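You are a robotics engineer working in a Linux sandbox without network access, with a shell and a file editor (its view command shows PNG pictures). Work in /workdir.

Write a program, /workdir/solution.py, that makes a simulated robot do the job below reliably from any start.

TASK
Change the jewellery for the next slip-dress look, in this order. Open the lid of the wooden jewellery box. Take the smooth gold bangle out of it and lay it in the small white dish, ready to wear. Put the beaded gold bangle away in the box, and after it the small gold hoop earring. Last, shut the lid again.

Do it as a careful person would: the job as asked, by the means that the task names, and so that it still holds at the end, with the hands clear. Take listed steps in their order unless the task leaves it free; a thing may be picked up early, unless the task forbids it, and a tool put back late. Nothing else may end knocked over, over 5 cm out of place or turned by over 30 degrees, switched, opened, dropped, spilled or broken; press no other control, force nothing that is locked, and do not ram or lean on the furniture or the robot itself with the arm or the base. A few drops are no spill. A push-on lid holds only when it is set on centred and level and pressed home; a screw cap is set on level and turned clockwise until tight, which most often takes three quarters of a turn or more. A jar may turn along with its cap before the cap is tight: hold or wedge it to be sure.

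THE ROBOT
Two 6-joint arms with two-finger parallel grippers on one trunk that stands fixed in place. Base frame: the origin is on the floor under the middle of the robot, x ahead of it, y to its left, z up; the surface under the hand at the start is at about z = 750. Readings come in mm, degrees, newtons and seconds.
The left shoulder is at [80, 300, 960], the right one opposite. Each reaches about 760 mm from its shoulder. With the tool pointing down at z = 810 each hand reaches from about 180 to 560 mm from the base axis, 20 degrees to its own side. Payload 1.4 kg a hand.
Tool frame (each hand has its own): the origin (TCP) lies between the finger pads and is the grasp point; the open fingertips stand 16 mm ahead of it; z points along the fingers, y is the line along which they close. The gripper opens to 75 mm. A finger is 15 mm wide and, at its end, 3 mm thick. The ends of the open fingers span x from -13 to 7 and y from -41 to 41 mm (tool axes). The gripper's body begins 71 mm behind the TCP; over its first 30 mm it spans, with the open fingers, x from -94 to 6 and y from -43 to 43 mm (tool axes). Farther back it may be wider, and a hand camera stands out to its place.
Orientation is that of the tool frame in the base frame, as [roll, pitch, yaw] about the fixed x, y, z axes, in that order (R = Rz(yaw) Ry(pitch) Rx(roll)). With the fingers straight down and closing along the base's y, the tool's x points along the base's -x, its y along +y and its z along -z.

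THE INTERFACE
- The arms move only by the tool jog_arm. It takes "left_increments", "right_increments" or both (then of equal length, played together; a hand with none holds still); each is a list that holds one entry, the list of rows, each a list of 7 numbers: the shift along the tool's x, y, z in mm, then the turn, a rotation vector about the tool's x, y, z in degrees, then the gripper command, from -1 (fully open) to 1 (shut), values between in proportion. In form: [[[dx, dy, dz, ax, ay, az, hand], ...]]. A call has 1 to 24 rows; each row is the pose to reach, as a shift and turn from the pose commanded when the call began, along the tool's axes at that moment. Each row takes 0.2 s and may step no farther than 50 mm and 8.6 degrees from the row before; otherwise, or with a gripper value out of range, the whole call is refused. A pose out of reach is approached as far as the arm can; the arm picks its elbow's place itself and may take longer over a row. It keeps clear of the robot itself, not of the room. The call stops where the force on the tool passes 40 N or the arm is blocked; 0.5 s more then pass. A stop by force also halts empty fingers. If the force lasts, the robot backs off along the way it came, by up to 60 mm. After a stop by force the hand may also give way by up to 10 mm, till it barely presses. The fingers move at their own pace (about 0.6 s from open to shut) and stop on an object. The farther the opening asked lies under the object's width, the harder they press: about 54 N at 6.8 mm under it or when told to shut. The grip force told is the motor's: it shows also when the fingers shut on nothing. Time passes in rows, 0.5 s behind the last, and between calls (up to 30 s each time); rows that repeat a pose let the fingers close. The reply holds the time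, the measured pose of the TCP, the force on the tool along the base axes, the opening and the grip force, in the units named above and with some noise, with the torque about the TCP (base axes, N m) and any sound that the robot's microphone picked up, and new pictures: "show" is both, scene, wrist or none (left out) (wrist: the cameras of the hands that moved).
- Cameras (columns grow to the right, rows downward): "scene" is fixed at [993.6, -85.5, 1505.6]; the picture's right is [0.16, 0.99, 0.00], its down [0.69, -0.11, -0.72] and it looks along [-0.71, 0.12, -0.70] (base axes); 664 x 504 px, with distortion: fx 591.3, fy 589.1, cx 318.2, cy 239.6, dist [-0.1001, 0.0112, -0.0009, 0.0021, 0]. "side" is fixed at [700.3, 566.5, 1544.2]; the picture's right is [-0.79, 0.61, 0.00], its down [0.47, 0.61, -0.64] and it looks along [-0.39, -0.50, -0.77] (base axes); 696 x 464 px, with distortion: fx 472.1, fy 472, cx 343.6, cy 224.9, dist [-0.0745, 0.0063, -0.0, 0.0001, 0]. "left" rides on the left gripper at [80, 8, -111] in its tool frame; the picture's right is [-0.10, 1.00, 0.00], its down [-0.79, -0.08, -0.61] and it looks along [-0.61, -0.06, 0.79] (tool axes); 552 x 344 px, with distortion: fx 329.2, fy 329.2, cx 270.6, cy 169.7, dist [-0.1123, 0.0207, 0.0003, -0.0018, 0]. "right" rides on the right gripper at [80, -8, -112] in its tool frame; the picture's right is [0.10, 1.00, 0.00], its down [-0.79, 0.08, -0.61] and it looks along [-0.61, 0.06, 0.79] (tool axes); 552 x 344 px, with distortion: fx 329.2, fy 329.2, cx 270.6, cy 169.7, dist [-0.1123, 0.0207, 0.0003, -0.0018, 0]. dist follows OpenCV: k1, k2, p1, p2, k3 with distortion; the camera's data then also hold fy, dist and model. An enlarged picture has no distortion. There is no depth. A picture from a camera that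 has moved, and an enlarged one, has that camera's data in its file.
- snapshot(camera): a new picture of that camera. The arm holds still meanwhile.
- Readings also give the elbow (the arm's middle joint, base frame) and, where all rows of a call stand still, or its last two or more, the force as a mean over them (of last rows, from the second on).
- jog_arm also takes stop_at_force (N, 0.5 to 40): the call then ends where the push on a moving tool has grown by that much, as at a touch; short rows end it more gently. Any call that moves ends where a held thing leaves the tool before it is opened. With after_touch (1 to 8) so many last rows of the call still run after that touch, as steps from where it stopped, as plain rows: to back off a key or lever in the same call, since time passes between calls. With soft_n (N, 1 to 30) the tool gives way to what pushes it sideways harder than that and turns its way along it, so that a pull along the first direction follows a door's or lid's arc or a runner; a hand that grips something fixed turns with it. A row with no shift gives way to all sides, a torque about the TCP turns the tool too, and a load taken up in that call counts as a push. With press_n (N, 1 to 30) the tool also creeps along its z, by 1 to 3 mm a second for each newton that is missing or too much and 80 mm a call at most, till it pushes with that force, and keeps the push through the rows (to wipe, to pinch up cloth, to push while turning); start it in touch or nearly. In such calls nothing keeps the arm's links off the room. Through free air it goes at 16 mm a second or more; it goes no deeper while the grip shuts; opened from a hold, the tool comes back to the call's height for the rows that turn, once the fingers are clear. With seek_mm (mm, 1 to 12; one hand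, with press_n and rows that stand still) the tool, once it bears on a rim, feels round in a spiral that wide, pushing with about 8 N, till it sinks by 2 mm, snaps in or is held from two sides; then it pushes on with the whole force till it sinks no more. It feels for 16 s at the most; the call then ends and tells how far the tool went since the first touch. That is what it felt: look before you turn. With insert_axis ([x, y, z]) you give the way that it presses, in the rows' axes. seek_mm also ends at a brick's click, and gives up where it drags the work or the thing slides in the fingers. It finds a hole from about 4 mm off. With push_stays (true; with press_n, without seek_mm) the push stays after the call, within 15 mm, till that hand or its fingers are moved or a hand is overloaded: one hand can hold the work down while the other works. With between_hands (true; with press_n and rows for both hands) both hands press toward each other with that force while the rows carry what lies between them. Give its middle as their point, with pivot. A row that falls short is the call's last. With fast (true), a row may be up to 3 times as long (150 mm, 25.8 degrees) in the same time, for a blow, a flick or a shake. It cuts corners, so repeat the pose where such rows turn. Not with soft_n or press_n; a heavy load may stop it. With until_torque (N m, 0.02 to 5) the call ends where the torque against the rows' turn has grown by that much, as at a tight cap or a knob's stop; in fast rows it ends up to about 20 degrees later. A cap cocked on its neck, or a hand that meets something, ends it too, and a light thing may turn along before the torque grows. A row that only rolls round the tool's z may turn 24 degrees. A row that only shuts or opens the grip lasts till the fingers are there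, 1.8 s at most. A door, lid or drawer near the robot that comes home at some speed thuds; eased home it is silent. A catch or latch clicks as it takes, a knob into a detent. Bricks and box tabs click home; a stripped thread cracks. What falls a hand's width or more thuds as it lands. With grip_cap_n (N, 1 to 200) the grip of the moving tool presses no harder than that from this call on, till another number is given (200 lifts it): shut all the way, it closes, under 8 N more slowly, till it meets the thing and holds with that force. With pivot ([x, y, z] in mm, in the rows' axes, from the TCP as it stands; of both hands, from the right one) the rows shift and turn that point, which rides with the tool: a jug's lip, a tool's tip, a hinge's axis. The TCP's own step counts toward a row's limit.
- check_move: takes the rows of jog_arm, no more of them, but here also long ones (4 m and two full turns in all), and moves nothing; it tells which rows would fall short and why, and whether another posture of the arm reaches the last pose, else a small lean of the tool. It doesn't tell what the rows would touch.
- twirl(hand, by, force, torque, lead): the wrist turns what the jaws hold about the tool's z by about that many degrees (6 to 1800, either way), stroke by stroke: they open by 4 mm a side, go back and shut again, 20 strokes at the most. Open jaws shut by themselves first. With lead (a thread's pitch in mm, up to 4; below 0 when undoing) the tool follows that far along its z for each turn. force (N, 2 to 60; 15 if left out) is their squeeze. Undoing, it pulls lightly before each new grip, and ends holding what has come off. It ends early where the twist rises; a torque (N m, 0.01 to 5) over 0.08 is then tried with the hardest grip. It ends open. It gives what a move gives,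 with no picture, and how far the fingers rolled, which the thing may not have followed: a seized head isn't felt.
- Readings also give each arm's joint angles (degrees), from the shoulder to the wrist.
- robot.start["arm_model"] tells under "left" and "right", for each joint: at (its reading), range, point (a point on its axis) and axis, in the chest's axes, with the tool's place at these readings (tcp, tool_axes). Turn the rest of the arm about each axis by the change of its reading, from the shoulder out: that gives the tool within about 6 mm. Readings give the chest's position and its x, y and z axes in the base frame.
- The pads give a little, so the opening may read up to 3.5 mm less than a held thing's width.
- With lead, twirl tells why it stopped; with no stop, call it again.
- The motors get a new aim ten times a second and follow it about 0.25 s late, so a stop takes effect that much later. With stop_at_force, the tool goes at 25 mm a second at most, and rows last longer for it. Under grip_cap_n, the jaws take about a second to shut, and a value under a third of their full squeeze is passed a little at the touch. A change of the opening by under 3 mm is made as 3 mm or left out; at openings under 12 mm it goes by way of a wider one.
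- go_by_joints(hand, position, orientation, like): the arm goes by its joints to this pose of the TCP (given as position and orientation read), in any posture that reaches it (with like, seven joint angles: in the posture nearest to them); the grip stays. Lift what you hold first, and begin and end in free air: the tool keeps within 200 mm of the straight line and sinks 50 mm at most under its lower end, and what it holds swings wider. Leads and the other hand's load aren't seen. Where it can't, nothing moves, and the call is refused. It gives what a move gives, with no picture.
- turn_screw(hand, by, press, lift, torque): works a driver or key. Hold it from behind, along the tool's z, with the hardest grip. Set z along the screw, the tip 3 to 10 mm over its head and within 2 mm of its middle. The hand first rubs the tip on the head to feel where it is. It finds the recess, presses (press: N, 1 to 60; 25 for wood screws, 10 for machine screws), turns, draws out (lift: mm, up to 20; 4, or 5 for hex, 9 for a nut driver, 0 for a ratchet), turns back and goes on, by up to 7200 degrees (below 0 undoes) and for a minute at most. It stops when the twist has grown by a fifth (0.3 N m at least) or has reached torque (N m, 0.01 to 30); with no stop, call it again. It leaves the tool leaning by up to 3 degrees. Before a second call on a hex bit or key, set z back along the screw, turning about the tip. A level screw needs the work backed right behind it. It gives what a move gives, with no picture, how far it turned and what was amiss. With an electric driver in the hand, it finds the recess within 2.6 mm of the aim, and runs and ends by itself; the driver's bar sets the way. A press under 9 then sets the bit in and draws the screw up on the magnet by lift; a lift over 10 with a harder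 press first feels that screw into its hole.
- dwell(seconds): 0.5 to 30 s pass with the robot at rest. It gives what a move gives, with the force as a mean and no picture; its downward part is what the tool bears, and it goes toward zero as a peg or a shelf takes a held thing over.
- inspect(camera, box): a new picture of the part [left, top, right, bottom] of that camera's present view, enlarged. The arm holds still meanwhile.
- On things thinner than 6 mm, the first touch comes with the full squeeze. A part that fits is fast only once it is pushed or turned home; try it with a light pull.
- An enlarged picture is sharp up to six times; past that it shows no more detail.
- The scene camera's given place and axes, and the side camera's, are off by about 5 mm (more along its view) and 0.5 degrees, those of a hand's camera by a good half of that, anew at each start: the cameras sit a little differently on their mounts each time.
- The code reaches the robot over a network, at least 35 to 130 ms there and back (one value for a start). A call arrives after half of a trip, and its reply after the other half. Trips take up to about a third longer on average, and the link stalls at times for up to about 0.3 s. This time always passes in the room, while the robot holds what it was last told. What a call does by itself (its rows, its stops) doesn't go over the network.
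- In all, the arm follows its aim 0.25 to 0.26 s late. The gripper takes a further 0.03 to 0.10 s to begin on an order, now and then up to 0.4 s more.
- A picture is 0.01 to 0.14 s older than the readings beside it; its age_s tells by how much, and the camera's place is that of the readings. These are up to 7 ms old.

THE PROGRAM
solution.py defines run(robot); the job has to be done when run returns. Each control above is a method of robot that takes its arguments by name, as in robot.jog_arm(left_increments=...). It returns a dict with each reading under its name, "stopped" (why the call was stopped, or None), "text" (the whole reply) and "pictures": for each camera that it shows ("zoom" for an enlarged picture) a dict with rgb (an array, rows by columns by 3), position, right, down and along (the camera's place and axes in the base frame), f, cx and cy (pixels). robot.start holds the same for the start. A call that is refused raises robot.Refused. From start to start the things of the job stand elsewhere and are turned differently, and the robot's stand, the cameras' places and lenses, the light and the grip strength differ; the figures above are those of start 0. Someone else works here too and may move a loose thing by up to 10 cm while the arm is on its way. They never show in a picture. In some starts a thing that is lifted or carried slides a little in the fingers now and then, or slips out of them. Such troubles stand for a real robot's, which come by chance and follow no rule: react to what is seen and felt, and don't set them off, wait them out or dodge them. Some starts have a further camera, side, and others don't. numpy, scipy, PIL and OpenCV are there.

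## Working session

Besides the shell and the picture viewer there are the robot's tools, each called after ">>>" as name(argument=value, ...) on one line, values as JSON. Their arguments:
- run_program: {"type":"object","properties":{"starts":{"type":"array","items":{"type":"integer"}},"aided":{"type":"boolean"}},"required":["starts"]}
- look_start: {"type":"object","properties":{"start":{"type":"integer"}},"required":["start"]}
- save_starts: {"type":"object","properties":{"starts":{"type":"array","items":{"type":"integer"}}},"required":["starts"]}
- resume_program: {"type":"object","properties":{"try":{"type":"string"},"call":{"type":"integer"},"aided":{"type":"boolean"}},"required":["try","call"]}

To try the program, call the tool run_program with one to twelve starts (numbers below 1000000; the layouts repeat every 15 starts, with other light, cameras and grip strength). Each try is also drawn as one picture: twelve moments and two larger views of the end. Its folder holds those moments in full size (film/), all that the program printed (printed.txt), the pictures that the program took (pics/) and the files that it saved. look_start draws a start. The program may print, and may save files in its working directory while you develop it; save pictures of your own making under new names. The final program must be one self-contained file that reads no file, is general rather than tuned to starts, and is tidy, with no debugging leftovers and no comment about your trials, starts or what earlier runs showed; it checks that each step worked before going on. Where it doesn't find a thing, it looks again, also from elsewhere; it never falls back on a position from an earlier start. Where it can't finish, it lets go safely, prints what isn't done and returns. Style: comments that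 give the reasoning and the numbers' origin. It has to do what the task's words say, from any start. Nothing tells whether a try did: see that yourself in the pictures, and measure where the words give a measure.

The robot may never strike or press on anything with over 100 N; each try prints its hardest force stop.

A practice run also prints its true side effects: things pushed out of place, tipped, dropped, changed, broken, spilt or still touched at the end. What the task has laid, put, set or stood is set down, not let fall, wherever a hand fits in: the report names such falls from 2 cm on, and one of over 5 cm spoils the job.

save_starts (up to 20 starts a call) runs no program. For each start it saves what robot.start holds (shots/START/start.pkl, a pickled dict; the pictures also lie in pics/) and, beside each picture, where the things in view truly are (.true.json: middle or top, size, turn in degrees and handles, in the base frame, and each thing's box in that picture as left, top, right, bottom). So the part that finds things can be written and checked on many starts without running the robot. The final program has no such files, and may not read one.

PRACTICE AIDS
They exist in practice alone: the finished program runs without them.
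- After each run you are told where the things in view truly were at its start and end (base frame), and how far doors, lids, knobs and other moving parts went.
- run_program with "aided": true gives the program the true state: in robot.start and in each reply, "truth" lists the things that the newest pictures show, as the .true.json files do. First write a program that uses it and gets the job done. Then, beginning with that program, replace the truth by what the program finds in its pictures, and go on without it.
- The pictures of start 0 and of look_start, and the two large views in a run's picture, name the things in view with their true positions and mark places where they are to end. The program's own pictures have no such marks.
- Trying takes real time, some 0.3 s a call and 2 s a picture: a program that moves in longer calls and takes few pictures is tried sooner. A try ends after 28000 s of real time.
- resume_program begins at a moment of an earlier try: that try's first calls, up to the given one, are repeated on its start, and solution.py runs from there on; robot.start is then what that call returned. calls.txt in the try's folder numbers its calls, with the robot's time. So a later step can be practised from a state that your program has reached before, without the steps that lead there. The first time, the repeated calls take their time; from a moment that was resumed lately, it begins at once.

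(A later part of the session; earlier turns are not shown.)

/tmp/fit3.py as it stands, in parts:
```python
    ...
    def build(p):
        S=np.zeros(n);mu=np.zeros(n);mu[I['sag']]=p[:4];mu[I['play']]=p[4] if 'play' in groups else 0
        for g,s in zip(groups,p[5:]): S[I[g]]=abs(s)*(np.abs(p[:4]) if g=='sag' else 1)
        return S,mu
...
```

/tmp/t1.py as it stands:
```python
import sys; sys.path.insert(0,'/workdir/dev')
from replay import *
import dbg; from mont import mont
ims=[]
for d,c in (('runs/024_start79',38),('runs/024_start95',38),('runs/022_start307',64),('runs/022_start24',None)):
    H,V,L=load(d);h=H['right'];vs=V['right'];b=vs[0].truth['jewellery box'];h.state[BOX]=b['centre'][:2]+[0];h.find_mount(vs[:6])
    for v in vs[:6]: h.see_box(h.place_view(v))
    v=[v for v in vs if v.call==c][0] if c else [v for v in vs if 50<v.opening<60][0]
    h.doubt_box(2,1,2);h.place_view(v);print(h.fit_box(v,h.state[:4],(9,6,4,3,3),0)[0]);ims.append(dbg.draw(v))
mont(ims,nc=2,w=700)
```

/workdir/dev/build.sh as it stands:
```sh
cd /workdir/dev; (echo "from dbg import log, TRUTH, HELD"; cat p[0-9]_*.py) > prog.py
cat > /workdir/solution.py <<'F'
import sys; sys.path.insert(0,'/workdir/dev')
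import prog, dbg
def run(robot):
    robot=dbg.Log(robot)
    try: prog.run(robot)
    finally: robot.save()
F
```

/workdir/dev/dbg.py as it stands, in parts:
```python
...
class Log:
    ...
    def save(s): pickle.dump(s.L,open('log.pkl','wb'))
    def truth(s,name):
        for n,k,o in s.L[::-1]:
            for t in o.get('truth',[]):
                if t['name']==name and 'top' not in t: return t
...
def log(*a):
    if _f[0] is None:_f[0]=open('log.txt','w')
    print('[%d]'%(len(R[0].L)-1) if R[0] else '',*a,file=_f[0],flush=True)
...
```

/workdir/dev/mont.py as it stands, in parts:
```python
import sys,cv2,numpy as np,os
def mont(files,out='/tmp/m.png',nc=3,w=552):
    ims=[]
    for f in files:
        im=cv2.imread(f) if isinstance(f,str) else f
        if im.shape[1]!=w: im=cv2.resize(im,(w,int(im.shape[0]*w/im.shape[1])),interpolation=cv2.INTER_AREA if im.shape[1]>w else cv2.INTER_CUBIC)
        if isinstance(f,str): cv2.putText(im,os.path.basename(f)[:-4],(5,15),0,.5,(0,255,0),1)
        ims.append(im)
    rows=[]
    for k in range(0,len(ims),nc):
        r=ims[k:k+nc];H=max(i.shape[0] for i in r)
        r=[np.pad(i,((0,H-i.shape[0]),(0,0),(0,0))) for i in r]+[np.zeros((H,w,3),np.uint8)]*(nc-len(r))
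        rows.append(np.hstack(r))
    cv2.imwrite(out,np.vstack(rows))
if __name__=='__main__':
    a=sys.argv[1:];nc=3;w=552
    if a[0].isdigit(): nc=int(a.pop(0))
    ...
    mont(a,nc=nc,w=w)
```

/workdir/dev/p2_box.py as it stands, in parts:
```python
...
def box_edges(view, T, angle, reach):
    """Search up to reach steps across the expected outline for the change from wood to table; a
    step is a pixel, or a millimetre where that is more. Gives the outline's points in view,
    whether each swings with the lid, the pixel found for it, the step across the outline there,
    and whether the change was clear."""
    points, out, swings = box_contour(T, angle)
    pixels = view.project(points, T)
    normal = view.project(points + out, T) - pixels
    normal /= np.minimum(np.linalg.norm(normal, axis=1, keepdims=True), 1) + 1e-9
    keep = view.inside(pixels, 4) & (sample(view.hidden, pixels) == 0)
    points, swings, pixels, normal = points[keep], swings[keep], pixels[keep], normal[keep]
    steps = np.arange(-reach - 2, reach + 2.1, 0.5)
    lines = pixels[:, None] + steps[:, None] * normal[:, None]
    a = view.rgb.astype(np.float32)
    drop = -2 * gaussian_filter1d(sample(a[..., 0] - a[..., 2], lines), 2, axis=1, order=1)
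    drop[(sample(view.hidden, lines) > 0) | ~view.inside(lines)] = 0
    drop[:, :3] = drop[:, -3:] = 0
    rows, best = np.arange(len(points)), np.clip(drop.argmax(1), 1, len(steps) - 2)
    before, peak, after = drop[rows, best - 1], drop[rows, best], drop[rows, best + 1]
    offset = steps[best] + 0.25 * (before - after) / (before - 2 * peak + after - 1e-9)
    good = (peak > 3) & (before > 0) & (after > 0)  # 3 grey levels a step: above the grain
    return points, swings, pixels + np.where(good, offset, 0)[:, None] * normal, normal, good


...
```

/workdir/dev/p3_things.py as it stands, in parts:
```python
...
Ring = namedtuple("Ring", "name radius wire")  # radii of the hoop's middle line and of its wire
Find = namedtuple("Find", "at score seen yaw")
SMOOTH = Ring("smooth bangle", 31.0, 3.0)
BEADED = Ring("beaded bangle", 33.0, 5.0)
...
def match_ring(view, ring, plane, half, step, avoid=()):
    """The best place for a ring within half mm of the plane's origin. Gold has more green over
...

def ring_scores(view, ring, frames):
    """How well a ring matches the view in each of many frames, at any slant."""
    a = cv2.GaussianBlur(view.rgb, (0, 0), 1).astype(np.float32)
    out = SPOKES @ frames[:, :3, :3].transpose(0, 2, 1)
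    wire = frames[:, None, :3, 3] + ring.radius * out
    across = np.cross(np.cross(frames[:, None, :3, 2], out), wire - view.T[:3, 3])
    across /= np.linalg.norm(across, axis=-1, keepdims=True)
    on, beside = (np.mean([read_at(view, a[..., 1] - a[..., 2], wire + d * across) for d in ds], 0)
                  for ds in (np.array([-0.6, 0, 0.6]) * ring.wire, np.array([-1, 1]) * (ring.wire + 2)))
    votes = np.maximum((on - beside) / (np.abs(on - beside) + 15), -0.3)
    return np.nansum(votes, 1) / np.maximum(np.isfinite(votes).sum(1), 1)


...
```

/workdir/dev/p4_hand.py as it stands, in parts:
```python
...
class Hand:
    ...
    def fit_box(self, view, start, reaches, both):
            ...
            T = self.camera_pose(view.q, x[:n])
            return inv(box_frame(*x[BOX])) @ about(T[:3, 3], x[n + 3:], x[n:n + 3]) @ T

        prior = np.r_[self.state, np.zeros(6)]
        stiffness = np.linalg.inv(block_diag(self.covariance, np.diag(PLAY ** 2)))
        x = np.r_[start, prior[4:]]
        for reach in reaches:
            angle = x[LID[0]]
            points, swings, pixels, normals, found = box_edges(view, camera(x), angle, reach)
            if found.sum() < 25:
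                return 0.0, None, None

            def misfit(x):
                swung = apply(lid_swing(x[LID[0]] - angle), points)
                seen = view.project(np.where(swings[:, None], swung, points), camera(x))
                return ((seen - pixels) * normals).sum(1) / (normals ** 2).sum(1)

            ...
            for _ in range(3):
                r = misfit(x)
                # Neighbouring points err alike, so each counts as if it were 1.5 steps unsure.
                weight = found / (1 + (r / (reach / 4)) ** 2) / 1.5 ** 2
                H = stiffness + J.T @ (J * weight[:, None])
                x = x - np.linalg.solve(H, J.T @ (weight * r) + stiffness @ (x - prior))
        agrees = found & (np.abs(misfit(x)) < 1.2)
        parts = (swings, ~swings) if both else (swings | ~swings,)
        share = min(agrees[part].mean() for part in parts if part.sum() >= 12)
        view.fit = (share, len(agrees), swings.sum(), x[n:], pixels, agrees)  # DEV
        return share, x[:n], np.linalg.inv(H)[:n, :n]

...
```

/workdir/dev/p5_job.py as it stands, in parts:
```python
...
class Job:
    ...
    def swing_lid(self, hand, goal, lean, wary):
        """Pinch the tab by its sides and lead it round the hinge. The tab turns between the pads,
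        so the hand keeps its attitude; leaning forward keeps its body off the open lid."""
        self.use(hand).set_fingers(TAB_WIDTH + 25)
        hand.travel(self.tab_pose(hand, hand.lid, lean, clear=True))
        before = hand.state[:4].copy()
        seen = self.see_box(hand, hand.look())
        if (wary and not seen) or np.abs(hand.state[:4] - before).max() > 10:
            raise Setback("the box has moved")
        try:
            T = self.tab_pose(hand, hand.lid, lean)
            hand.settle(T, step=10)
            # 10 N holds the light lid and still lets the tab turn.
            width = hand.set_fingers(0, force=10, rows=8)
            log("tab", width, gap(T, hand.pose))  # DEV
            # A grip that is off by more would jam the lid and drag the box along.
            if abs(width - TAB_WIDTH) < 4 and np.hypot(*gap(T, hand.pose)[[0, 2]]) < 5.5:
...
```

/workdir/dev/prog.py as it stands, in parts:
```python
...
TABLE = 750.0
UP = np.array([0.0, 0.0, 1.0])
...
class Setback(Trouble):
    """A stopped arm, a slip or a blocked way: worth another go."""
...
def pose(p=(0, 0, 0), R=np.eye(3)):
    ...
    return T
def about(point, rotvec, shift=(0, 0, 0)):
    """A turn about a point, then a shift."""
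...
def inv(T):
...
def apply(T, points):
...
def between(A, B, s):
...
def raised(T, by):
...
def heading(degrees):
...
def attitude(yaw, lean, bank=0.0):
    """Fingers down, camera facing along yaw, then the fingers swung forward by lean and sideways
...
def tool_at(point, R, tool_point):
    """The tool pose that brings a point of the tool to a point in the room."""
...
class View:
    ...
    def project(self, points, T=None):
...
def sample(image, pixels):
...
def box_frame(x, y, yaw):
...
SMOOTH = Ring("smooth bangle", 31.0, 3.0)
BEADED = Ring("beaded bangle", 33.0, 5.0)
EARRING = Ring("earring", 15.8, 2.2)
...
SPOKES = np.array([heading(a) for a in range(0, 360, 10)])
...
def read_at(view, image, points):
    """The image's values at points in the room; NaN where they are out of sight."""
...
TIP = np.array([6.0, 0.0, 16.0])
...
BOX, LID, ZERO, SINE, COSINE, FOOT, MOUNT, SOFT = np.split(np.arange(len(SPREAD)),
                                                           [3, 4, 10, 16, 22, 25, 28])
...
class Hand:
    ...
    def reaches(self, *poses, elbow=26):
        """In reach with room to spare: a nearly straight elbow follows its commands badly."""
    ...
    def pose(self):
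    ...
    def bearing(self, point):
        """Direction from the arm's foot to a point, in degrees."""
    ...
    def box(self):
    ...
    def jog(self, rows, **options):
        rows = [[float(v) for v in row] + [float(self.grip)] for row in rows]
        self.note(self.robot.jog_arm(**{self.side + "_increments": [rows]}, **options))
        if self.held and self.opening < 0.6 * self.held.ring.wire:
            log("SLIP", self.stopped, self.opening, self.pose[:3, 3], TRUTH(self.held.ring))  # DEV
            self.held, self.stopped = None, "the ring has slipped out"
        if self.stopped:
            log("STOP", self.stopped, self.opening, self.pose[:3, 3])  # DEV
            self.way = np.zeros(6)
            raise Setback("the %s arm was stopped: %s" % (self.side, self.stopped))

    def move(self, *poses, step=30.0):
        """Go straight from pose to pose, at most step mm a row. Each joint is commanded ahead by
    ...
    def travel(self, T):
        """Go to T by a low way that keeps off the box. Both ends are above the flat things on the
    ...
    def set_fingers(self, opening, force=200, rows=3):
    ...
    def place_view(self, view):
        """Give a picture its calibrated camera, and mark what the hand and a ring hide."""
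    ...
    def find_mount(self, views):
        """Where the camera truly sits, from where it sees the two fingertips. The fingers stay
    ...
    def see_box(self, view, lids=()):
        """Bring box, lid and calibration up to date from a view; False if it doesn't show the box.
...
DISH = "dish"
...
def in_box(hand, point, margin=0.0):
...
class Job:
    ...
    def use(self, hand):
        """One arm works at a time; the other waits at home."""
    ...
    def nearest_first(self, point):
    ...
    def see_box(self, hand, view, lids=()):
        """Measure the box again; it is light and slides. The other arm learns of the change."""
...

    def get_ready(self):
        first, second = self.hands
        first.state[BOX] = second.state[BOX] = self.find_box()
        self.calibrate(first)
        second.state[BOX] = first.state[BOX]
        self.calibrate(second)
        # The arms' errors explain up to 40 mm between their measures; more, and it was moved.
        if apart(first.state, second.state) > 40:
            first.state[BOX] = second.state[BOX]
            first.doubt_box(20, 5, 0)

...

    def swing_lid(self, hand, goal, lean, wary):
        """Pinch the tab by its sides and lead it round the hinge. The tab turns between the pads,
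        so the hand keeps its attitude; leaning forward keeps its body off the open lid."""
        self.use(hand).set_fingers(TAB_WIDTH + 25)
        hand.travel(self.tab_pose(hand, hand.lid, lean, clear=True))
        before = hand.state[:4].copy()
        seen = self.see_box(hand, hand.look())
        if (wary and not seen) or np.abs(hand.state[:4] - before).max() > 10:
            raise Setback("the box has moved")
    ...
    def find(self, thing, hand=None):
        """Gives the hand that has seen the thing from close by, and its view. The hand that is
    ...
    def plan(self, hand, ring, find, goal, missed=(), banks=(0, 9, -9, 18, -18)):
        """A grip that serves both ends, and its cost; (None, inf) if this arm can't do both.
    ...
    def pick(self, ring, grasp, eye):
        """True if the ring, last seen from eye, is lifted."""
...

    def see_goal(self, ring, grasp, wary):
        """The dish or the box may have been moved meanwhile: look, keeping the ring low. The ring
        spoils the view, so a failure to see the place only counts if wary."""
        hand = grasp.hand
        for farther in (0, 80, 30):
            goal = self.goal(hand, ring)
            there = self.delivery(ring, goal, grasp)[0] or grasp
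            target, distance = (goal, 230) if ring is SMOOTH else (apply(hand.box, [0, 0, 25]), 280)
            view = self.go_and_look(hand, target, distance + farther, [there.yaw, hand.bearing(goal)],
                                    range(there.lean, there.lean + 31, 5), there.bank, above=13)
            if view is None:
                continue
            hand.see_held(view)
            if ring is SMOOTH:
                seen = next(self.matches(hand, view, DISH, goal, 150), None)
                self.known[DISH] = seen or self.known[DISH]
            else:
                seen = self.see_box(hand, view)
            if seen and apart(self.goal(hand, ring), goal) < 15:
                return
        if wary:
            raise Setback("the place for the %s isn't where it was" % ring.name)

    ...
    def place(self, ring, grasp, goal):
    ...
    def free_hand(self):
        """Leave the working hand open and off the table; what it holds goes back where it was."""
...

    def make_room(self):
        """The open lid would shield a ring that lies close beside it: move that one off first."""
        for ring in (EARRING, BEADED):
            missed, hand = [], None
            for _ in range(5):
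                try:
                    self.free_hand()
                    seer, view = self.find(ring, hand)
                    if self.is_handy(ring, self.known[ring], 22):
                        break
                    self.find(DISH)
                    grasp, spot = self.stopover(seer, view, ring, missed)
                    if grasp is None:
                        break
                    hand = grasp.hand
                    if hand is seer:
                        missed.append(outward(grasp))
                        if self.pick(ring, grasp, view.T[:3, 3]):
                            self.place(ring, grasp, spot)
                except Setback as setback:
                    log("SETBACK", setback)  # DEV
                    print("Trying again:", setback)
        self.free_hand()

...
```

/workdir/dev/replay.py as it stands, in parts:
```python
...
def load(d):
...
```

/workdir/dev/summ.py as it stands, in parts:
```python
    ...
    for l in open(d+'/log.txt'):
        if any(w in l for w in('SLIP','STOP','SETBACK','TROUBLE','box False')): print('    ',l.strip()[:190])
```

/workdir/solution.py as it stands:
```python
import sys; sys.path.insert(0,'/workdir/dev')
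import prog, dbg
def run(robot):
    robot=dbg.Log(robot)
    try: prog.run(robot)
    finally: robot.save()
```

```bash
cd /workdir; python - <<'F'
import re
p='dev/p2_box.py';s=open(p).read()
s=s.replace('''    whether each swings with the lid, the pixel found for it, the step across the outline there,
    and whether the change was clear."""''','''    whether each swings with the lid, the pixel found for it, the step across the outline there,
    whether the change was clear, and how much it counts: little where glare hides the wood."""''')
s=s.replace('''    return points, swings, pixels + np.where(good, offset, 0)[:, None] * normal, normal, good
''','''    counts = np.where(~good & (sample(a.min(-1), pixels - 3 * normal) > 235), 0.3, 1)
    pixels += np.where(good, offset, 0)[:, None] * normal
    return points, swings, pixels, normal, good, counts
''')
open(p,'w').write(s)
p='dev/p4_hand.py';s=open(p).read()
s=s.replace("points, swings, pixels, normals, found = box_edges(","points, swings, pixels, normals, found, counts = box_edges(")
s=s.replace("share = min(agrees[part].mean() for part in parts if part.sum() >= 12)","share = min(np.average(agrees[p], weights=counts[p]) for p in parts if p.sum() >= 12)")
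open(p,'w').write(s)
p='dev/p5_job.py';s=open(p).read()
s=s.replace('Setback("the box has moved")','Setback("the box isn\'t seen where it was")')
open(p,'w').write(s)
F
sh dev/build.sh; python /tmp/t1.py; cat dev/t_moved2.py; ls shots; ls shots/0
```

```text
0.7513812154696132
0.7486631016042781
0.9701492537313433
1.0
import sys; sys.path.insert(0,'/workdir/dev')
from replay import *
import dbg,time,glob
rng=np.random.default_rng(int(sys.argv[1]));tot=np.zeros(3,int)
for d in sys.argv[2:]:
    H,V,L=load(d)
    for side,h in H.items():
        vs=V[side];b=vs[0].truth['jewellery box'];h.state[BOX]=b['centre'][:2]+[0]
        h.find_mount(vs[:6])
        for v in vs[:6]: h.see_box(h.place_view(v))
        a=h.state[2]-b['yaw'];M=h.box@inv(box_frame(*b['centre'][:2],b['yaw']))
        S,C=h.state.copy(),h.covariance.copy()
        calls={int(l[1:l.index(']')]) for l in open(d+'/log.txt') if '   box' in l}
        for v in vs:
            if v.call not in calls: continue
            t=v.truth;b=t['jewellery box'];true=np.r_[apply(M,b['centre'])[:2],b['yaw']+a,t['jewellery box lid']['now']]
            r=rng.uniform(12,100);h.state,h.covariance=S.copy(),C.copy()
            h.state[:4]=true+np.r_[r*heading(rng.uniform(0,360))[:2],rng.uniform(-15,15),0];h.place_view(v);h.doubt_box(2,1,2)
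            slant=v.opening>70 and np.linalg.norm(v.T[:3,3]-apply(box_frame(*true[:3]),[10,0,55]))>335 and side==('right' if True else 'left')
            ok=h.see_box(v,range(0,106,15) if slant else ());e=h.state[:4]-true
            k=1 if not ok else 0 if np.abs(e).max()<6 else 2;tot[k]+=1
            if k: print(d[5:],side,v.call,'open %.0f'%v.opening,'lid %.0f'%true[3],slant,'r %.0f'%r,['','lost','WRONG'][k],e if k==2 else '',flush=True)
print(tot)
0
1
10
11
12
13
14
15
16
17
18
19
2
3
4
5
6
7
8
9
pics
start.pkl
```

```bash
cd /workdir; cat > dev/inject.py <<'F'
"""Dev only: fakes slips (fingers opened behind the program's back) and moved things (belief shifted)."""
import sys,json,os; sys.path.insert(0,'/workdir/dev')
import prog,dbg
from prog import *
RINGS={'s':SMOOTH,'b':BEADED,'e':EARRING,'d':DISH}
def run(robot):
    Q=json.load(open('/workdir/dev/queue.json'));ev=Q.pop(0);json.dump(Q,open('/workdir/dev/queue.json','w'))
    log('SCENARIO',ev) if False else None
    robot=dbg.Log(robot);J=[None];log('SCENARIO',ev)
    init=Job.__init__
    def init2(s,r): init(s,r);J[0]=s
    Job.__init__=init2
    count={}
    def act(e):
        job=J[0];log('INJECT',e)
        if e['do']=='box':
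            h=job.hands[0];B=h.box
            ins=[k for k,f in job.known.items() if k is not DISH and in_box(h,f.at)]
            for h in job.hands: h.state[BOX]+=e['by']
            for k in ins: job.known[k]=job.known[k]._replace(at=apply(job.hands[0].box@inv(B),job.known[k].at))
        elif e['do']=='lid':
            for h in job.hands: h.state[LID]=e['by']
        elif e['do'] in RINGS:
            k=RINGS[e['do']];job.known[k]=job.known[k]._replace(at=job.known[k].at+np.r_[e['by'],0])
        elif e['do']=='carry':   # really move a ring, then forget it
            k=RINGS[e['ring']];old=dict(job.known);busy[0]=True;job.free_hand()
            seer,view=job.find(k);f=job.known[k];spot=np.r_[e['to'],TABLE+k.wire]
            lid=seer.lid
            g=job.plan(seer,k,f,spot)[0];assert g and job.pick(k,g,view.T[:3,3]);job.place(k,g,spot);job.free_hand();job.known=old;busy[0]=False
        elif e['do']=='push':    # really push something along a line, then forget it
            busy[0]=True;job.free_hand();a,b=np.r_[e['from'],TABLE+e['z']],np.r_[e['to'],TABLE+e['z']]
            h=job.use(job.nearest_first(a)[0]);h.set_fingers(e.get('open',30))
            yaw=e.get('yaw',h.bearing(a))
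            R=next(attitude(yaw,l) for l in range(e.get('lean',0),50,5) if h.reaches(*[raised(tool_at(p,attitude(yaw,l),TIP),z) for p in(a,b) for z in(0,70)]))
            A,B=tool_at(a,R,TIP),tool_at(b,R,TIP);h.travel(raised(A,70));h.move(A,B,step=8);C=between(B,A,.3);h.move(C,raised(C,70),step=15);h.set_fingers(75);h.move(raised(h.home,30));busy[0]=False
    busy=[False]
    def hook(name):
        f=getattr(Job,name)
        def g(s,*a,**k):
            key=name
            for x in a:
                if isinstance(x,Ring): key+=':'+x.name[0]
            if busy[0]: return f(s,*a,**k)
            count[key]=n=count.get(key,0)+1
            for e in ev:
                if e.get('before')==key and e.get('n',1)==n: act(e)
            r=f(s,*a,**k)
            for e in ev:
                if e.get('after')==key and e.get('n',1)==n: act(e)
            return r
        setattr(Job,name,g)
    for n in('get_ready','make_room','set_lid','swing_lid','put','pick','see_goal','place','choose'): hook(n)
    raw=robot.r.jog_arm
    def jog(**k):
        job=J[0];h=job.busy
        if h and h.held and not busy[0]:
            key='held:'+h.held.ring.name[0];count[key]=n=count.get(key,0)+1
            for e in ev:
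                if e.get('drop')==key[-1] and e['n']==n:
                    rows=k[h.side+'_increments'][0];i=min(int(e.get('at',.5)*len(rows)),len(rows)-1);log('INJECT',e)
                    rows=rows[:i+1]+[rows[i][:6]+[0.4]]*3;raw(**{h.side+'_increments':[rows]})
                    k={h.side+'_increments':[[[0]*6+[1]]*6]}
        o=raw(**k);robot.L.append(('jog_arm',k,o));robot.last=o;return o
    robot.jog_arm=jog
    try: prog.run(robot)
    finally: robot.save()
F
cat > dev/inj.sh <<'F'
sh /workdir/dev/build.sh
printf "import sys; sys.path.insert(0,'/workdir/dev')\nfrom inject import run\n" > /workdir/solution.py
F
sed -i "s/'box False')/'box False','SCENARIO')/" dev/summ.py
python - <<'F'
import json
json.dump([
[{'drop':'s','n':1,'at':.9},{'drop':'b','n':2,'at':.6},{'drop':'e','n':2,'at':.6}],
],open('/workdir/dev/queue.json','w'))
F
sh dev/inj.sh
```

```text
(no output)
```

>>> run_program(starts=[30], aided=true)

```text
start 30: the program ran to its end; ended at 224 s after 140 calls; force stops 0; side effects: bead bangle was dropped, not set down; beaded bangle was let fall 8 cm into its place; picture: runs/025_start30/film.png
truly, at the start (base frame, mm): jewellery box lid middle [479.0, -60.0, 804.0], turned to -0.0 degrees (shut 0.0, open 105.0); trinket dish top [350.0, 90.0, 754.0], turned -174.0 degrees; beaded bangle middle [414.0, 343.0, 755.0], turned -42.0 degrees; hoop earring middle [511.0, -277.0, 752.0], turned -162.0 degrees; notebook cover middle [440.0, -423.0, 757.0], turned to 0.0 degrees (shut 178.0, open 0.0); trinket dish middle [350.0, 90.0, 759.0], turned -174.0 degrees; green pen middle [463.0, -514.0, 763.0], turned -1.0 degrees; ribbon marker middle [305.0, -496.0, 733.0]; jewellery box middle [480.0, -60.0, 775.0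], turned 0.0 degrees; open notebook middle [440.0, -575.0, 755.0], turned 0.0 degrees; scented candle middle [718.0, 297.0, 806.0], turned -40.0 degrees; soft leather tie belt middle [757.0, -362.0, 768.0], its own corners [[744.0, -378.0, 779.0], [769.0, -347.0, 776.0], [762.0, -343.0, 754.0], [737.0, -373.0, 754.0]], 8% lying open; scented candle middle [762.0, 392.0, 806.0], turned 0.0 degrees; round tray middle [775.0, 338.0, 757.0], turned 0.0 degrees; spiral notepad middle [713.0, 84.0, 754.0], turned -55.0 degrees; scented candle middle [815.0, 318.0, 800.0], turned -75.0 degrees
truly, at the end (base frame, mm): jewellery box lid middle [558.0, -58.0, 859.0], turned to 103.4 degrees (shut 0.0, open 105.0); plain bangle middle [350.0, 98.0, 759.0], turned -15.0 degrees; trinket dish top [352.0, 96.0, 754.0], turned -177.0 degrees; beaded bangle middle [433.0, 97.0, 764.0], turned -54.0 degrees; jewellery box top [480.0, -59.0, 756.0], turned 1.0 degrees; hoop earring middle [511.0, -277.0, 752.0], turned -162.0 degrees; notebook cover middle [440.0, -423.0, 757.0], turned to 0.0 degrees (shut 178.0, open 0.0); trinket dish middle [352.0, 96.0, 759.0], turned -177.0 degrees; ribbon marker middle [305.0, -496.0, 733.0]; green pen middle [463.0, -514.0, 763.0], turned -1.0 degrees; jewellery box middle [480.0, -59.0, 775.0], turned 1.0 degrees; open notebook middle [440.0, -575.0, 755.0], turned 0.0 degrees; scented candle middle [718.0, 297.0, 806.0], turned -40.0 degrees; scented candle middle [762.0, 392.0, 806.0], turned 0.0 degrees
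truly, parts that move: jewellery box lid turns from 0 (shut) to 105 (open) degrees: -0 at the start, -0 to 105 on the way, 103.4 at the end; notebook cover turns from 178 (shut) to 0 (open) degrees: 0 at the start, 0 to 0 on the way, 0 at the end
Trying again: the left arm was stopped: the ring has slipped out
Trying again: the left arm was stopped: the ring has slipped out
Not done, as the beaded bangle is nowhere to be seen: put the beaded bangle in the box; put the earring in the box; shut the lid.
```

```bash
cd /workdir; cat runs/025_start30/log.txt | cut -c1-190 | sed -n '18,90p'
```

```text
[49]    match d [ 507. -436.  767.] 0.15 1.00 105 False
[49]    match d [348.   84.4 767. ] 0.85 1.00 0 False
[49]    match d [659.4 214.6 767. ] 0.20 0.83 120 False
[51]    match d [344.4  86.8 767. ] 0.61 1.00 0 False
[53]    box True [473.  -64.9  -0.2 104.6] [-1.1 -2.2  0.3  1.5] (1.0, 129, 25) 103.1
[53]    match smooth bangle [473.3 -65.9 759. ] 0.76 1.00 340.0 2.5
[53] off inf
[53] plan left smooth bangle [('14.0', 33, 15, 0, -1), ('10.5', 3, 20, 0, -1), ('10.2', 3, 25, 0, -1), ('10.1', -12, 25, 0, 1), ('11.2', 3, 30, 0, -1), ('11.9', -12, 30, 0, 1)]
[56]   hover [-0.6  3.6  0. ] 0.80 0.69
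[60]   down [-2.1  3.3  1.8] [-0.2  0.1 -1.  -0.   0.  -0. ] ([480.0, -59.0, 759.0], 1.0, 0)
[61]   width 4.8 [ 1.5 -1.9 -0.9 -0.4 -0.2 -0.1] ([475.0, -63.0, 760.0], 11.0, 2)
[61] INJECT {'drop': 's', 'n': 1, 'at': 0.9}
[62] SLIP None 0.0 [460.8 -92.4 833.6] ([472.0, -57.0, 759.0], 11.0, 0)
[62] STOP the ring has slipped out 0.0 [460.8 -92.4 833.6]
[62] SETBACK the left arm was stopped: the ring has slipped out
[65]    box True [475.1 -62.8   0.3 105.7] [2.2 2.1 0.5 1.1] (0.9705882352941176, 136, 34) 103.2
[65]    match smooth bangle [466.7 -60.5 759. ] 0.76 0.86 190.0 2.6
[65] off inf
[65] plan left smooth bangle [('14.1', 18, 10, 0, -1), ('10.4', 3, 15, 0, -1), ('10.0', 3, 20, 0, -1), ('10.9', 3, 25, 0, -1), ('16.0', -12, 25, 0, 1), ('11.4', -42, 30, 0, -1)]
[68]   hover [-1.2  0.   0. ] 0.80 0.58
[72]   down [-0.2 -0.2 -0.8] [ 0.6 -0.4  1.6 -0.1 -0.1 -0.1] ([472.0, -57.0, 759.0], 11.0, 0)
[73]   width 4.8 [ 3.1 -1.4  1.7 -0.4 -0.5 -0. ] ([479.0, -58.0, 761.0], 26.0, 4)
[74]   lifted 4.8 ([474.0, -53.0, 809.0], 27.0, 3)
[74]    way 36.0 0 9.627341568547134
[76]   in hand 0.74 [ 2.  -0.3 11.1]
[76]    match d [346.8  87.4 767. ] 0.81 0.67 15 False
[80]   placed [-1.2  0.8  0.5  0.2  0.5 -0.1] 4.8 ([349.0, 95.0, 764.0], -14.0, 5)
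[82]   released ([350.0, 98.0, 759.0], -15.0, 3)
[85]    match smooth bangle [342.8  95.4 759. ] 0.83 1.00 180.0 0.9
[85]    match d [347.6  91.8 767. ] 0.64 0.78 15 False
[85] off -6.9999999999999885
[87]    match beaded bangle [410.6 342.8 755. ] 0.86 1.00 330.0 18.6
[87] off 357.9777313403791
[87] plan left beaded bangle [('10.4', 7, 10, 0, 1), ('10.0', 7, 15, 0, 1), ('9.6', 7, 20, 0, 1), ('9.8', 7, 25, 0, 1), ('11.1', 7, 30, 0, 1), ('12.9', 7, 35, 0, 1)]
[90]   hover [6.  1.8 0. ] 0.79 0.86
[94]   down [0.2 0.1 4.6] [ 0.8  0.  -1.1 -0.1  0.1  0.1] ([414.0, 343.0, 755.0], -42.0, 0)
[95]   width 13.4 [ 1.2  1.8 -1.4  0.3 -0.1 -0. ] ([412.0, 343.0, 756.0], -39.0, 0)
[96]   lifted 13.4 ([412.0, 340.0, 787.0], -39.0, 1)
[96] INJECT {'drop': 'b', 'n': 2, 'at': 0.6}
[97] SLIP None 0.0 [397.8  78.2 863.9] ([433.0, 97.0, 764.0], -54.0, 16)
[97] STOP the ring has slipped out 0.0 [397.8  78.2 863.9]
[97] SETBACK the left arm was stopped: the ring has slipped out
[100]    match beaded bangle [340.  437.4 755. ] 0.14 0.69 20.0 7.4
[102]    match beaded bangle [375.4  37.4 755. ] 0.16 0.81 180.0 5.1
[102]    match beaded bangle [350.   92.4 761. ] 0.58 1.00 0.0 2.7
[102]    match beaded bangle [413.4  84.  755. ] 0.30 1.00 0.0 9.1
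[104]    match beaded bangle [427.6  94.  755. ] 0.61 1.00 190.0 7.8
[104]    match beaded bangle [340.8  94.8 761. ] 0.81 0.67 140.0 1.6
[106]    match beaded bangle [343.4  95.  761. ] 0.69 1.00 190.0 1.6
[106]    match beaded bangle [434.4  90.  755. ] 0.53 0.69 330.0 7.1
[107]    match beaded bangle [ 508.6 -300.   755. ] 0.10 1.00 20.0 1.6
[107]    match beaded bangle [350.8  93.2 761. ] 0.61 1.00 10.0 2.9
[107]    match beaded bangle [423.4 102.8 755. ] 0.55 0.89 340.0 7.8
[109]    match beaded bangle [428.8  96.  755. ] 0.67 1.00 190.0 7.0
[109]    match beaded bangle [341.6  96.2 761. ] 0.83 0.56 150.0 3.0
[111]    match beaded bangle [343.4  95.2 761. ] 0.68 1.00 210.0 1.5
[111]    match beaded bangle [433.4  90.6 755. ] 0.50 0.72 340.0 7.6
[113]    box True [473.9 -63.9  -0.1 105.7] [-1.2 -1.1 -0.4 -0.1] (0.9769230769230769, 130, 26) 103.4
[113]    match beaded bangle [619.3  73.4 755. ] 0.10 1.00 320.0 2.8
[115]    match beaded bangle [342.2  97.8 761. ] 0.59 1.00 180.0 1.5
[115]    match beaded bangle [433.4  90.8 755. ] 0.44 1.00 350.0 4.4
[117]    match beaded bangle [429.2  92.  755. ] 0.61 1.00 350.0 7.1
[117]    match beaded bangle [748. 388. 755.] 0.12 1.00 350.0 0.5
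[119]    match beaded bangle [340.4  99.6 761. ] 0.53 1.00 220.0 2.0
[119]    match beaded bangle [426.6  92.  755. ] 0.39 1.00 160.0 7.2
[121]    match beaded bangle [425.4  91.4 755. ] 0.65 0.64 140.0 6.5
[121]    match beaded bangle [380. 124. 755.] 0.24 0.28 20.0 6.5
[124]    match beaded bangle [ 510.  -258.8  755. ] 0.22 0.42 230.0 4.6
[126]    match beaded bangle [407.2  61.8 755. ] 0.13 0.83 200.0 8.9
[128]    match beaded bangle [ 498.  -278.6  755. ] 0.08 1.00 70.0 2.6
[130]    match beaded bangle [ 498.6 -288.   755. ] 0.09 1.00 100.0 2.6
[133]    match beaded bangle [342.2  95.2 761. ] 0.62 1.00 180.0 1.8
[133]    match beaded bangle [434.   90.8 755. ] 0.48 0.89 0.0 6.1
```

View /workdir/runs/025_start30/film.png

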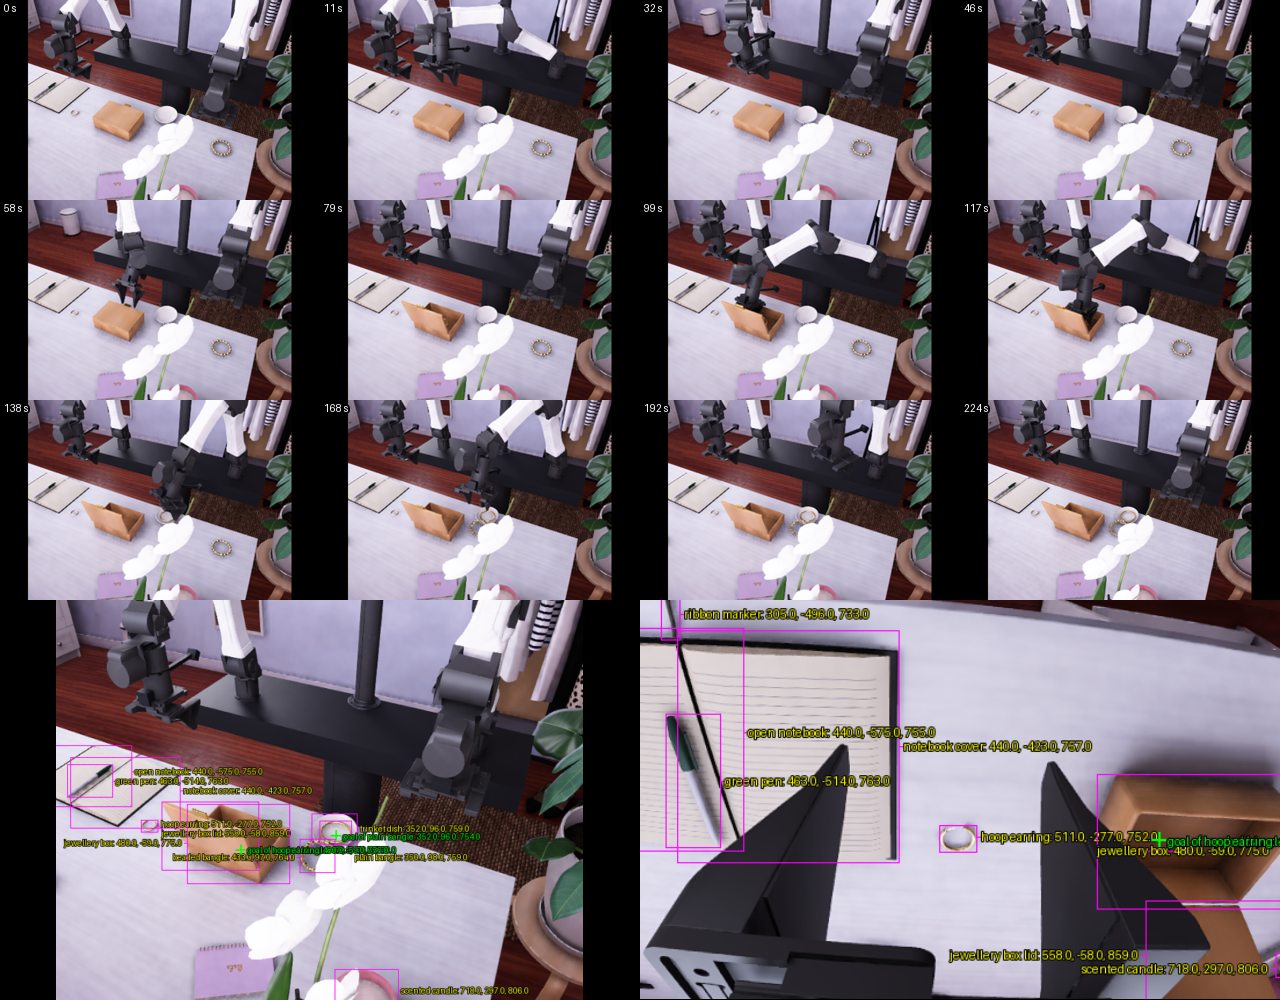

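```bash
cd /workdir; cat > /tmp/t2.py <<'F'
import sys; sys.path.insert(0,'/workdir/dev')
from replay import *
from mont import mont
H,V,L=load('runs/025_start30')
ims=[v.rgb[...,::-1].copy() for v in V['left'] if v.call in(104,106,117,121)]
mont(ims,nc=2,w=640)
F
python /tmp/t2.py
```

```text
(no output)
```

View /tmp/m.png

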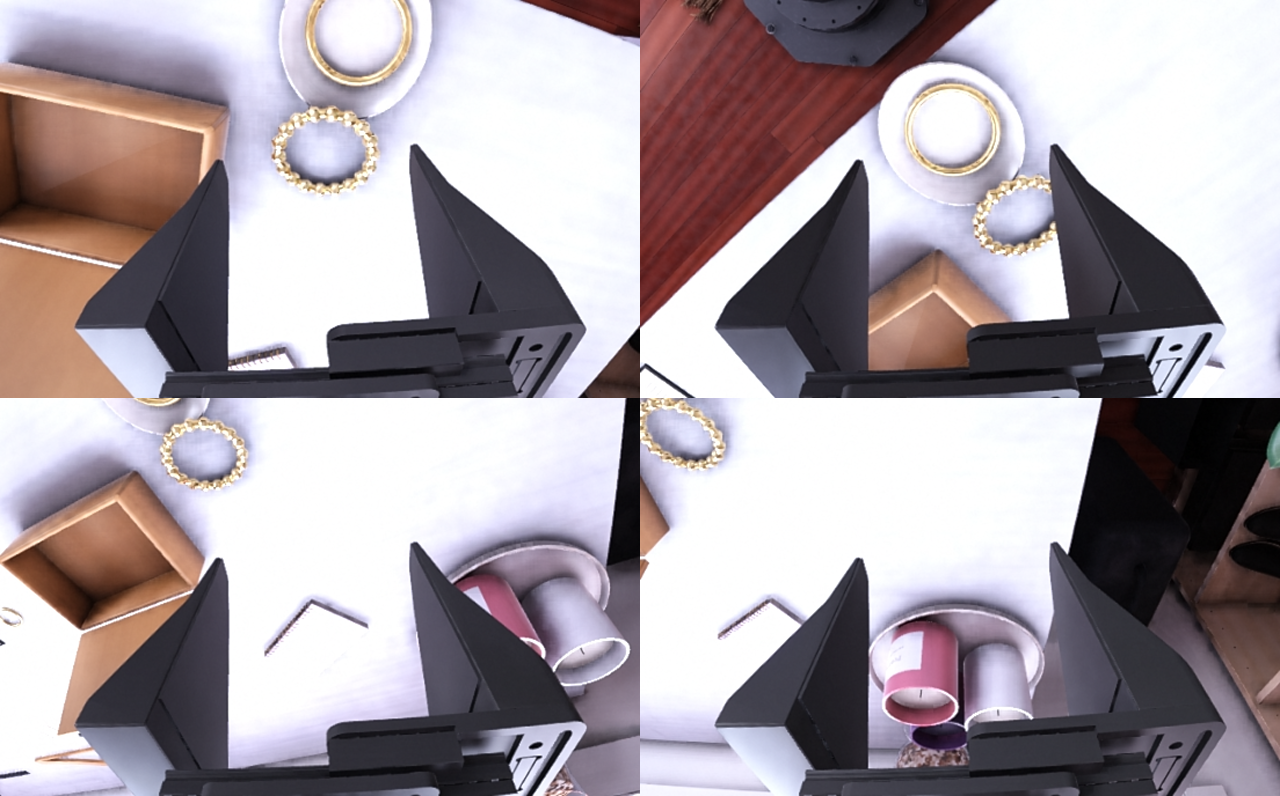

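```bash
cd /workdir; cat > dev/mkrings.py <<'F'
# collects calibrated hand views in which a ring lies free, with its true place in that arm's frame
import sys; sys.path.insert(0,'/workdir/dev')
from replay import *
import glob,os
N={'plain bangle':SMOOTH,'beaded bangle':BEADED,'hoop earring':EARRING}
os.makedirs('/tmp/rings',exist_ok=True)
for d in sorted(sum([glob.glob('/workdir/runs/'+a+'*') for a in sys.argv[1:]],[])):
    out='/tmp/rings/'+os.path.basename(d)+'.pkl'
    if os.path.exists(out) or not os.path.exists(d+'/log.pkl'): continue
    H,V,L=load(d);D=[]
    for side,h in H.items():
        vs=V[side]
        if len(vs)<6: continue
        b=vs[0].truth['jewellery box'];h.state[BOX]=b['centre'][:2]+[0];h.find_mount(vs[:6])
        for v in vs[:6]: h.see_box(h.place_view(v))
        M=h.box@inv(box_frame(*b['centre'][:2],b['yaw']));a=h.state[2]-b['yaw']
        for v in vs[6:]:
            if v.opening<14: continue
            t=v.truth;b=t['jewellery box'];h.state[:4]=np.r_[apply(M,b['centre'])[:2],b['yaw']+a,t['jewellery box lid']['now']];h.place_view(v)
            now={x['name'] for x in L[v.call][2]['truth']}
            for n,ring in N.items():
                if n not in now: continue
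                c=apply(M,t[n]['centre'])
                if np.linalg.norm(c-v.T[:3,3])<380 and np.isfinite(read_at(v,v.hidden.astype(float),c+SPOKES*ring.radius)).mean()>.5:
                    D.append(dict(run=os.path.basename(d),view=v,ring=ring.name,c=c,tilt=t[n]['tilt'],truth=t[n],inbox=in_box(h,c),M=M))
    pickle.dump(D,open(out,'wb'));print(d,len(D),flush=True)
F
time python dev/mkrings.py 016 019 021 022 024 025 2>&1 | tail -3
python - <<'F'
import pickle
D=pickle.load(open('/workdir/runs/025_start30/log.pkl','rb'))
print([t for t in D[104][2]['truth'] if 'beaded' in t['name']])
F
```

```text
/workdir/runs/024_start79 17
/workdir/runs/024_start95 20
/workdir/runs/025_start30 25
[{'name': 'beaded bangle', 'centre': [433.0, 97.0, 764.0], 'size': [83.0, 83.0, 14.0], 'yaw': -54.0, 'tilt': 16, 'foot_top_z': [742.0, 787.0]}]
real	1m17.144s
user	1m16.275s
sys	0m0.836s
```

```bash
cd /workdir; python - <<'F'
p='dev/p3_things.py';s=open(p).read()
s=s.replace('''Find = namedtuple("Find", "at score seen yaw")
''','''# Where a thing lies, how well it matches (-1 to 1), how much of it shows, and how it is turned.
# tilt points to the low end of a ring that leans on something, and is as long as its angle.
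Find = namedtuple("Find", "at score seen yaw tilt", defaults=[0, 0, 0, np.zeros(3)])
''')
s=s.replace('''def ring_scores(view''','''def ring_frame(ring, find):
    """The frame of a ring that is found: as if laid flat, then propped up about its low end."""
    low = find.at + ring.radius * find.tilt / max(np.linalg.norm(find.tilt), 1)
    return about(low, np.cross(UP, find.tilt)) @ pose(find.at)


def match_leaning(view, ring, flat):
    """A ring that has slipped may lean on the dish, the box or another ring. Gives such a find if
    it matches clearly better than the flat one."""
    eye, finds = view.T[:3, 3], [(flat.score * flat.seen, flat)]

    def at_height(point, z):  # along the line of sight
        return eye + (point - eye) * (z - eye[2]) / (point[2] - eye[2])

    for angle, way in product((12, 22, 35, 50), SPOKES[::3]):
        frame = ring_frame(ring, flat._replace(tilt=angle * way))
        plane = pose(at_height(flat.at, frame[2, 3]), frame[:3, :3])
        find = match_ring(view, ring, plane, 12, 1.2)
        at = flat.at + at_height(find.at, frame[2, 3]) - frame[:3, 3]
        finds.append((find.score * min(find.seen, flat.seen) - 0.06 - angle / 600,
                      find._replace(at=at, tilt=angle * way)))
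    return max(finds, key=lambda pair: pair[0])[1]


def ring_scores(view''')
open(p,'w').write(s)
F
sh dev/build.sh; cat > dev/t_tilt.py <<'F'
import sys; sys.path.insert(0,'/workdir/dev')
from replay import *
import glob,time
R={r.name:r for r in(SMOOTH,BEADED,EARRING)}
def rip(view,frame,img):
    angles=np.arange(0,360,2)
    circles=apply(frame,np.multiply.outer(np.arange(29,38,2),[heading(a) for a in angles]))
    light=100*np.log(read_at(view,img+20,circles))
    change=np.nan_to_num(light-np.roll(light,5,axis=1))/2
    power=(np.abs(np.fft.rfft(change)[:,17:20])**2).sum(1).mean()
    return 2*np.sqrt(power)/max(np.isfinite(light).sum(1).mean(),1)
rows=[]
for f in sorted(sum([glob.glob('/tmp/rings/'+a+'*') for a in sys.argv[1:]],[])):
    for d in pickle.load(open(f,'rb')):
        ring,v=R[d['ring']],d['view'];z=d['c'][2] if d['tilt']<6 else d['c'][2]-ring.radius*np.sin(np.radians(d['tilt']))
        a=match_ring(v,ring,pose(np.r_[d['c'][:2],z]),24,2.0);flat=match_ring(v,ring,pose(a.at),6,.6)
        t0=time.time();t=match_leaning(v,ring,flat);dt=time.time()-t0
        fr=ring_frame(ring,t);rgb=v.rgb.astype(np.float32)
        r=[rip(v,fr,i) for i in(rgb.mean(-1),rgb[...,2])] if ring is not EARRING else [0,0]
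        rows.append((ring.name,d['tilt'],np.linalg.norm(t.tilt),flat.score,t.score,*r))
        if d['tilt']>5 or np.linalg.norm(t.tilt)>0: print(d['run'],v.call,ring.name[:6],'true',d['tilt'],'est',np.round(t.tilt[:2]),'flat %.2f %.2f tilt %.2f %.2f'%(flat.score,flat.seen,t.score,t.seen),'err',np.round(fr[:3,3]-d['c']),np.round(r,1),'%.1fs'%dt,flush=True)
for n in R:
    a=np.array([r[1:] for r in rows if r[0]==n])
    if len(a): print(n,len(a),'score',np.percentile(a[:,2],[0,5,50]).round(2),'rip',np.percentile(a[:,4],[0,2,10,50,90,98,100]).round(1),np.percentile(a[:,5],[0,2,10,50,90,98,100]).round(1))
F
(python dev/t_tilt.py 016 019 021 > /tmp/a.txt &  python dev/t_tilt.py 022 024 025 > /tmp/b.txt; wait); cat /tmp/a.txt /tmp/b.txt
```

```text
021_start40417 103 smooth true 4 est [10. -6.] flat 0.31 1.00 tilt 0.43 1.00 err [-21.  11.   6.] [2.3 2.8] 0.4s
smooth bangle 74 score [0.3 0.6 0.8] rip [0.9 1.2 1.3 2.2 3.1 3.7 4.4] [1.  1.4 1.6 3.1 4.6 5.8 6.5]
beaded bangle 100 score [0.7 0.7 0.8] rip [11.2 11.7 15.3 21.1 27.6 30.2 35.2] [14.7 16.4 19.1 25.4 38.  39.7 46.3]
earring 122 score [0.5 0.6 0.7] rip [0. 0. 0. 0. 0. 0. 0.] [0. 0. 0. 0. 0. 0. 0.]
022_start18 78 smooth true 5 est [10. -6.] flat 0.41 1.00 tilt 0.50 1.00 err [-9.  7.  6.] [2.4 2.9] 0.6s
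025_start30 104 beaded true 16 est [12.  0.] flat 0.61 1.00 tilt 0.83 1.00 err [-2. -1. -2.] [10.  12.8] 0.4s
025_start30 106 beaded true 16 est [12.  0.] flat 0.52 0.69 tilt 0.83 0.69 err [ 0. -2. -2.] [12.8 16.3] 0.4s
025_start30 109 beaded true 16 est [12.  0.] flat 0.67 1.00 tilt 0.82 1.00 err [-0.  1. -2.] [ 9.2 12.1] 0.4s
025_start30 111 beaded true 16 est [12.  0.] flat 0.50 0.72 tilt 0.83 0.72 err [ 0. -2. -2.] [12.8 16.6] 0.6s
025_start30 117 beaded true 16 est [12.  0.] flat 0.61 1.00 tilt 0.84 1.00 err [-1.  1. -2.] [10.9 14.6] 0.6s
025_start30 137 beaded true 16 est [12.  0.] flat 0.68 1.00 tilt 0.83 1.00 err [-1.  2. -2.] [11.9 14.1] 0.4s
smooth bangle 62 score [0.4 0.6 0.8] rip [1.2 1.2 1.4 2.2 3.5 4.  4.9] [1.3 1.3 1.7 2.7 4.9 6.4 6.9]
beaded bangle 70 score [0.5 0.6 0.8] rip [ 9.2 10.3 13.  19.8 25.3 27.9 33.5] [12.1 13.3 17.  23.6 33.5 38.4 42.6]
earring 76 score [0.5 0.6 0.7] rip [0. 0. 0. 0. 0. 0. 0.] [0. 0. 0. 0. 0. 0. 0.]
```

```bash
cd /workdir; cat > /tmp/t3.py <<'F'
import sys; sys.path.insert(0,'/workdir/dev')
from replay import *
from mont import mont
import glob
R={r.name:r for r in(SMOOTH,BEADED,EARRING)}
ims=[]
for f in sorted(glob.glob('/tmp/rings/*')):
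    for d in pickle.load(open(f,'rb')):
        ring,v=R[d['ring']],d['view']
        if d['tilt']>6: continue
        a=match_ring(v,ring,pose(d['c']),24,2.0);flat=match_ring(v,ring,pose(a.at),6,.6)
        if flat.score<.55:
            print(d['run'],v.call,ring.name,'%.2f %.2f'%(flat.score,flat.seen),np.round(flat.at-d['c']),d['c'].round())
            u=v.project(d['c']).round().astype(int);im=np.pad(v.rgb[...,::-1],((80,80),(80,80),(0,0)))[u[1]:u[1]+160,u[0]:u[0]+160].copy()
            ims.append(im)
mont(ims,nc=5,w=260)
F
python /tmp/t3.py
```

```text
016_start4 74 smooth bangle 0.39 0.81 [-1.  2.  0.] [474. 107. 759.]
016_start7 72 smooth bangle 0.50 1.00 [-3.  3.  0.] [509. 139. 759.]
019_start2033 126 earring 0.48 0.75 [ 2. -1.  0.] [468. -53. 758.]
019_start7 103 smooth bangle 0.54 1.00 [-3.  3.  0.] [513. 142. 759.]
021_start40417 103 smooth bangle 0.31 1.00 [-10.   4.   0.] [511. 144. 759.]
021_start40417 160 earring 0.51 1.00 [1. 1. 0.] [ 481. -102.  758.]
022_start18 78 smooth bangle 0.41 1.00 [-1.  1.  0.] [428. 153. 759.]
022_start20 47 earring 0.54 0.64 [1. 0. 0.] [ 503. -220.  752.]
022_start28 79 smooth bangle 0.44 1.00 [ 7. -1.  0.] [508. 127. 759.]
022_start307 104 smooth bangle 0.37 1.00 [-4.  7.  0.] [509. 138. 759.]
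```

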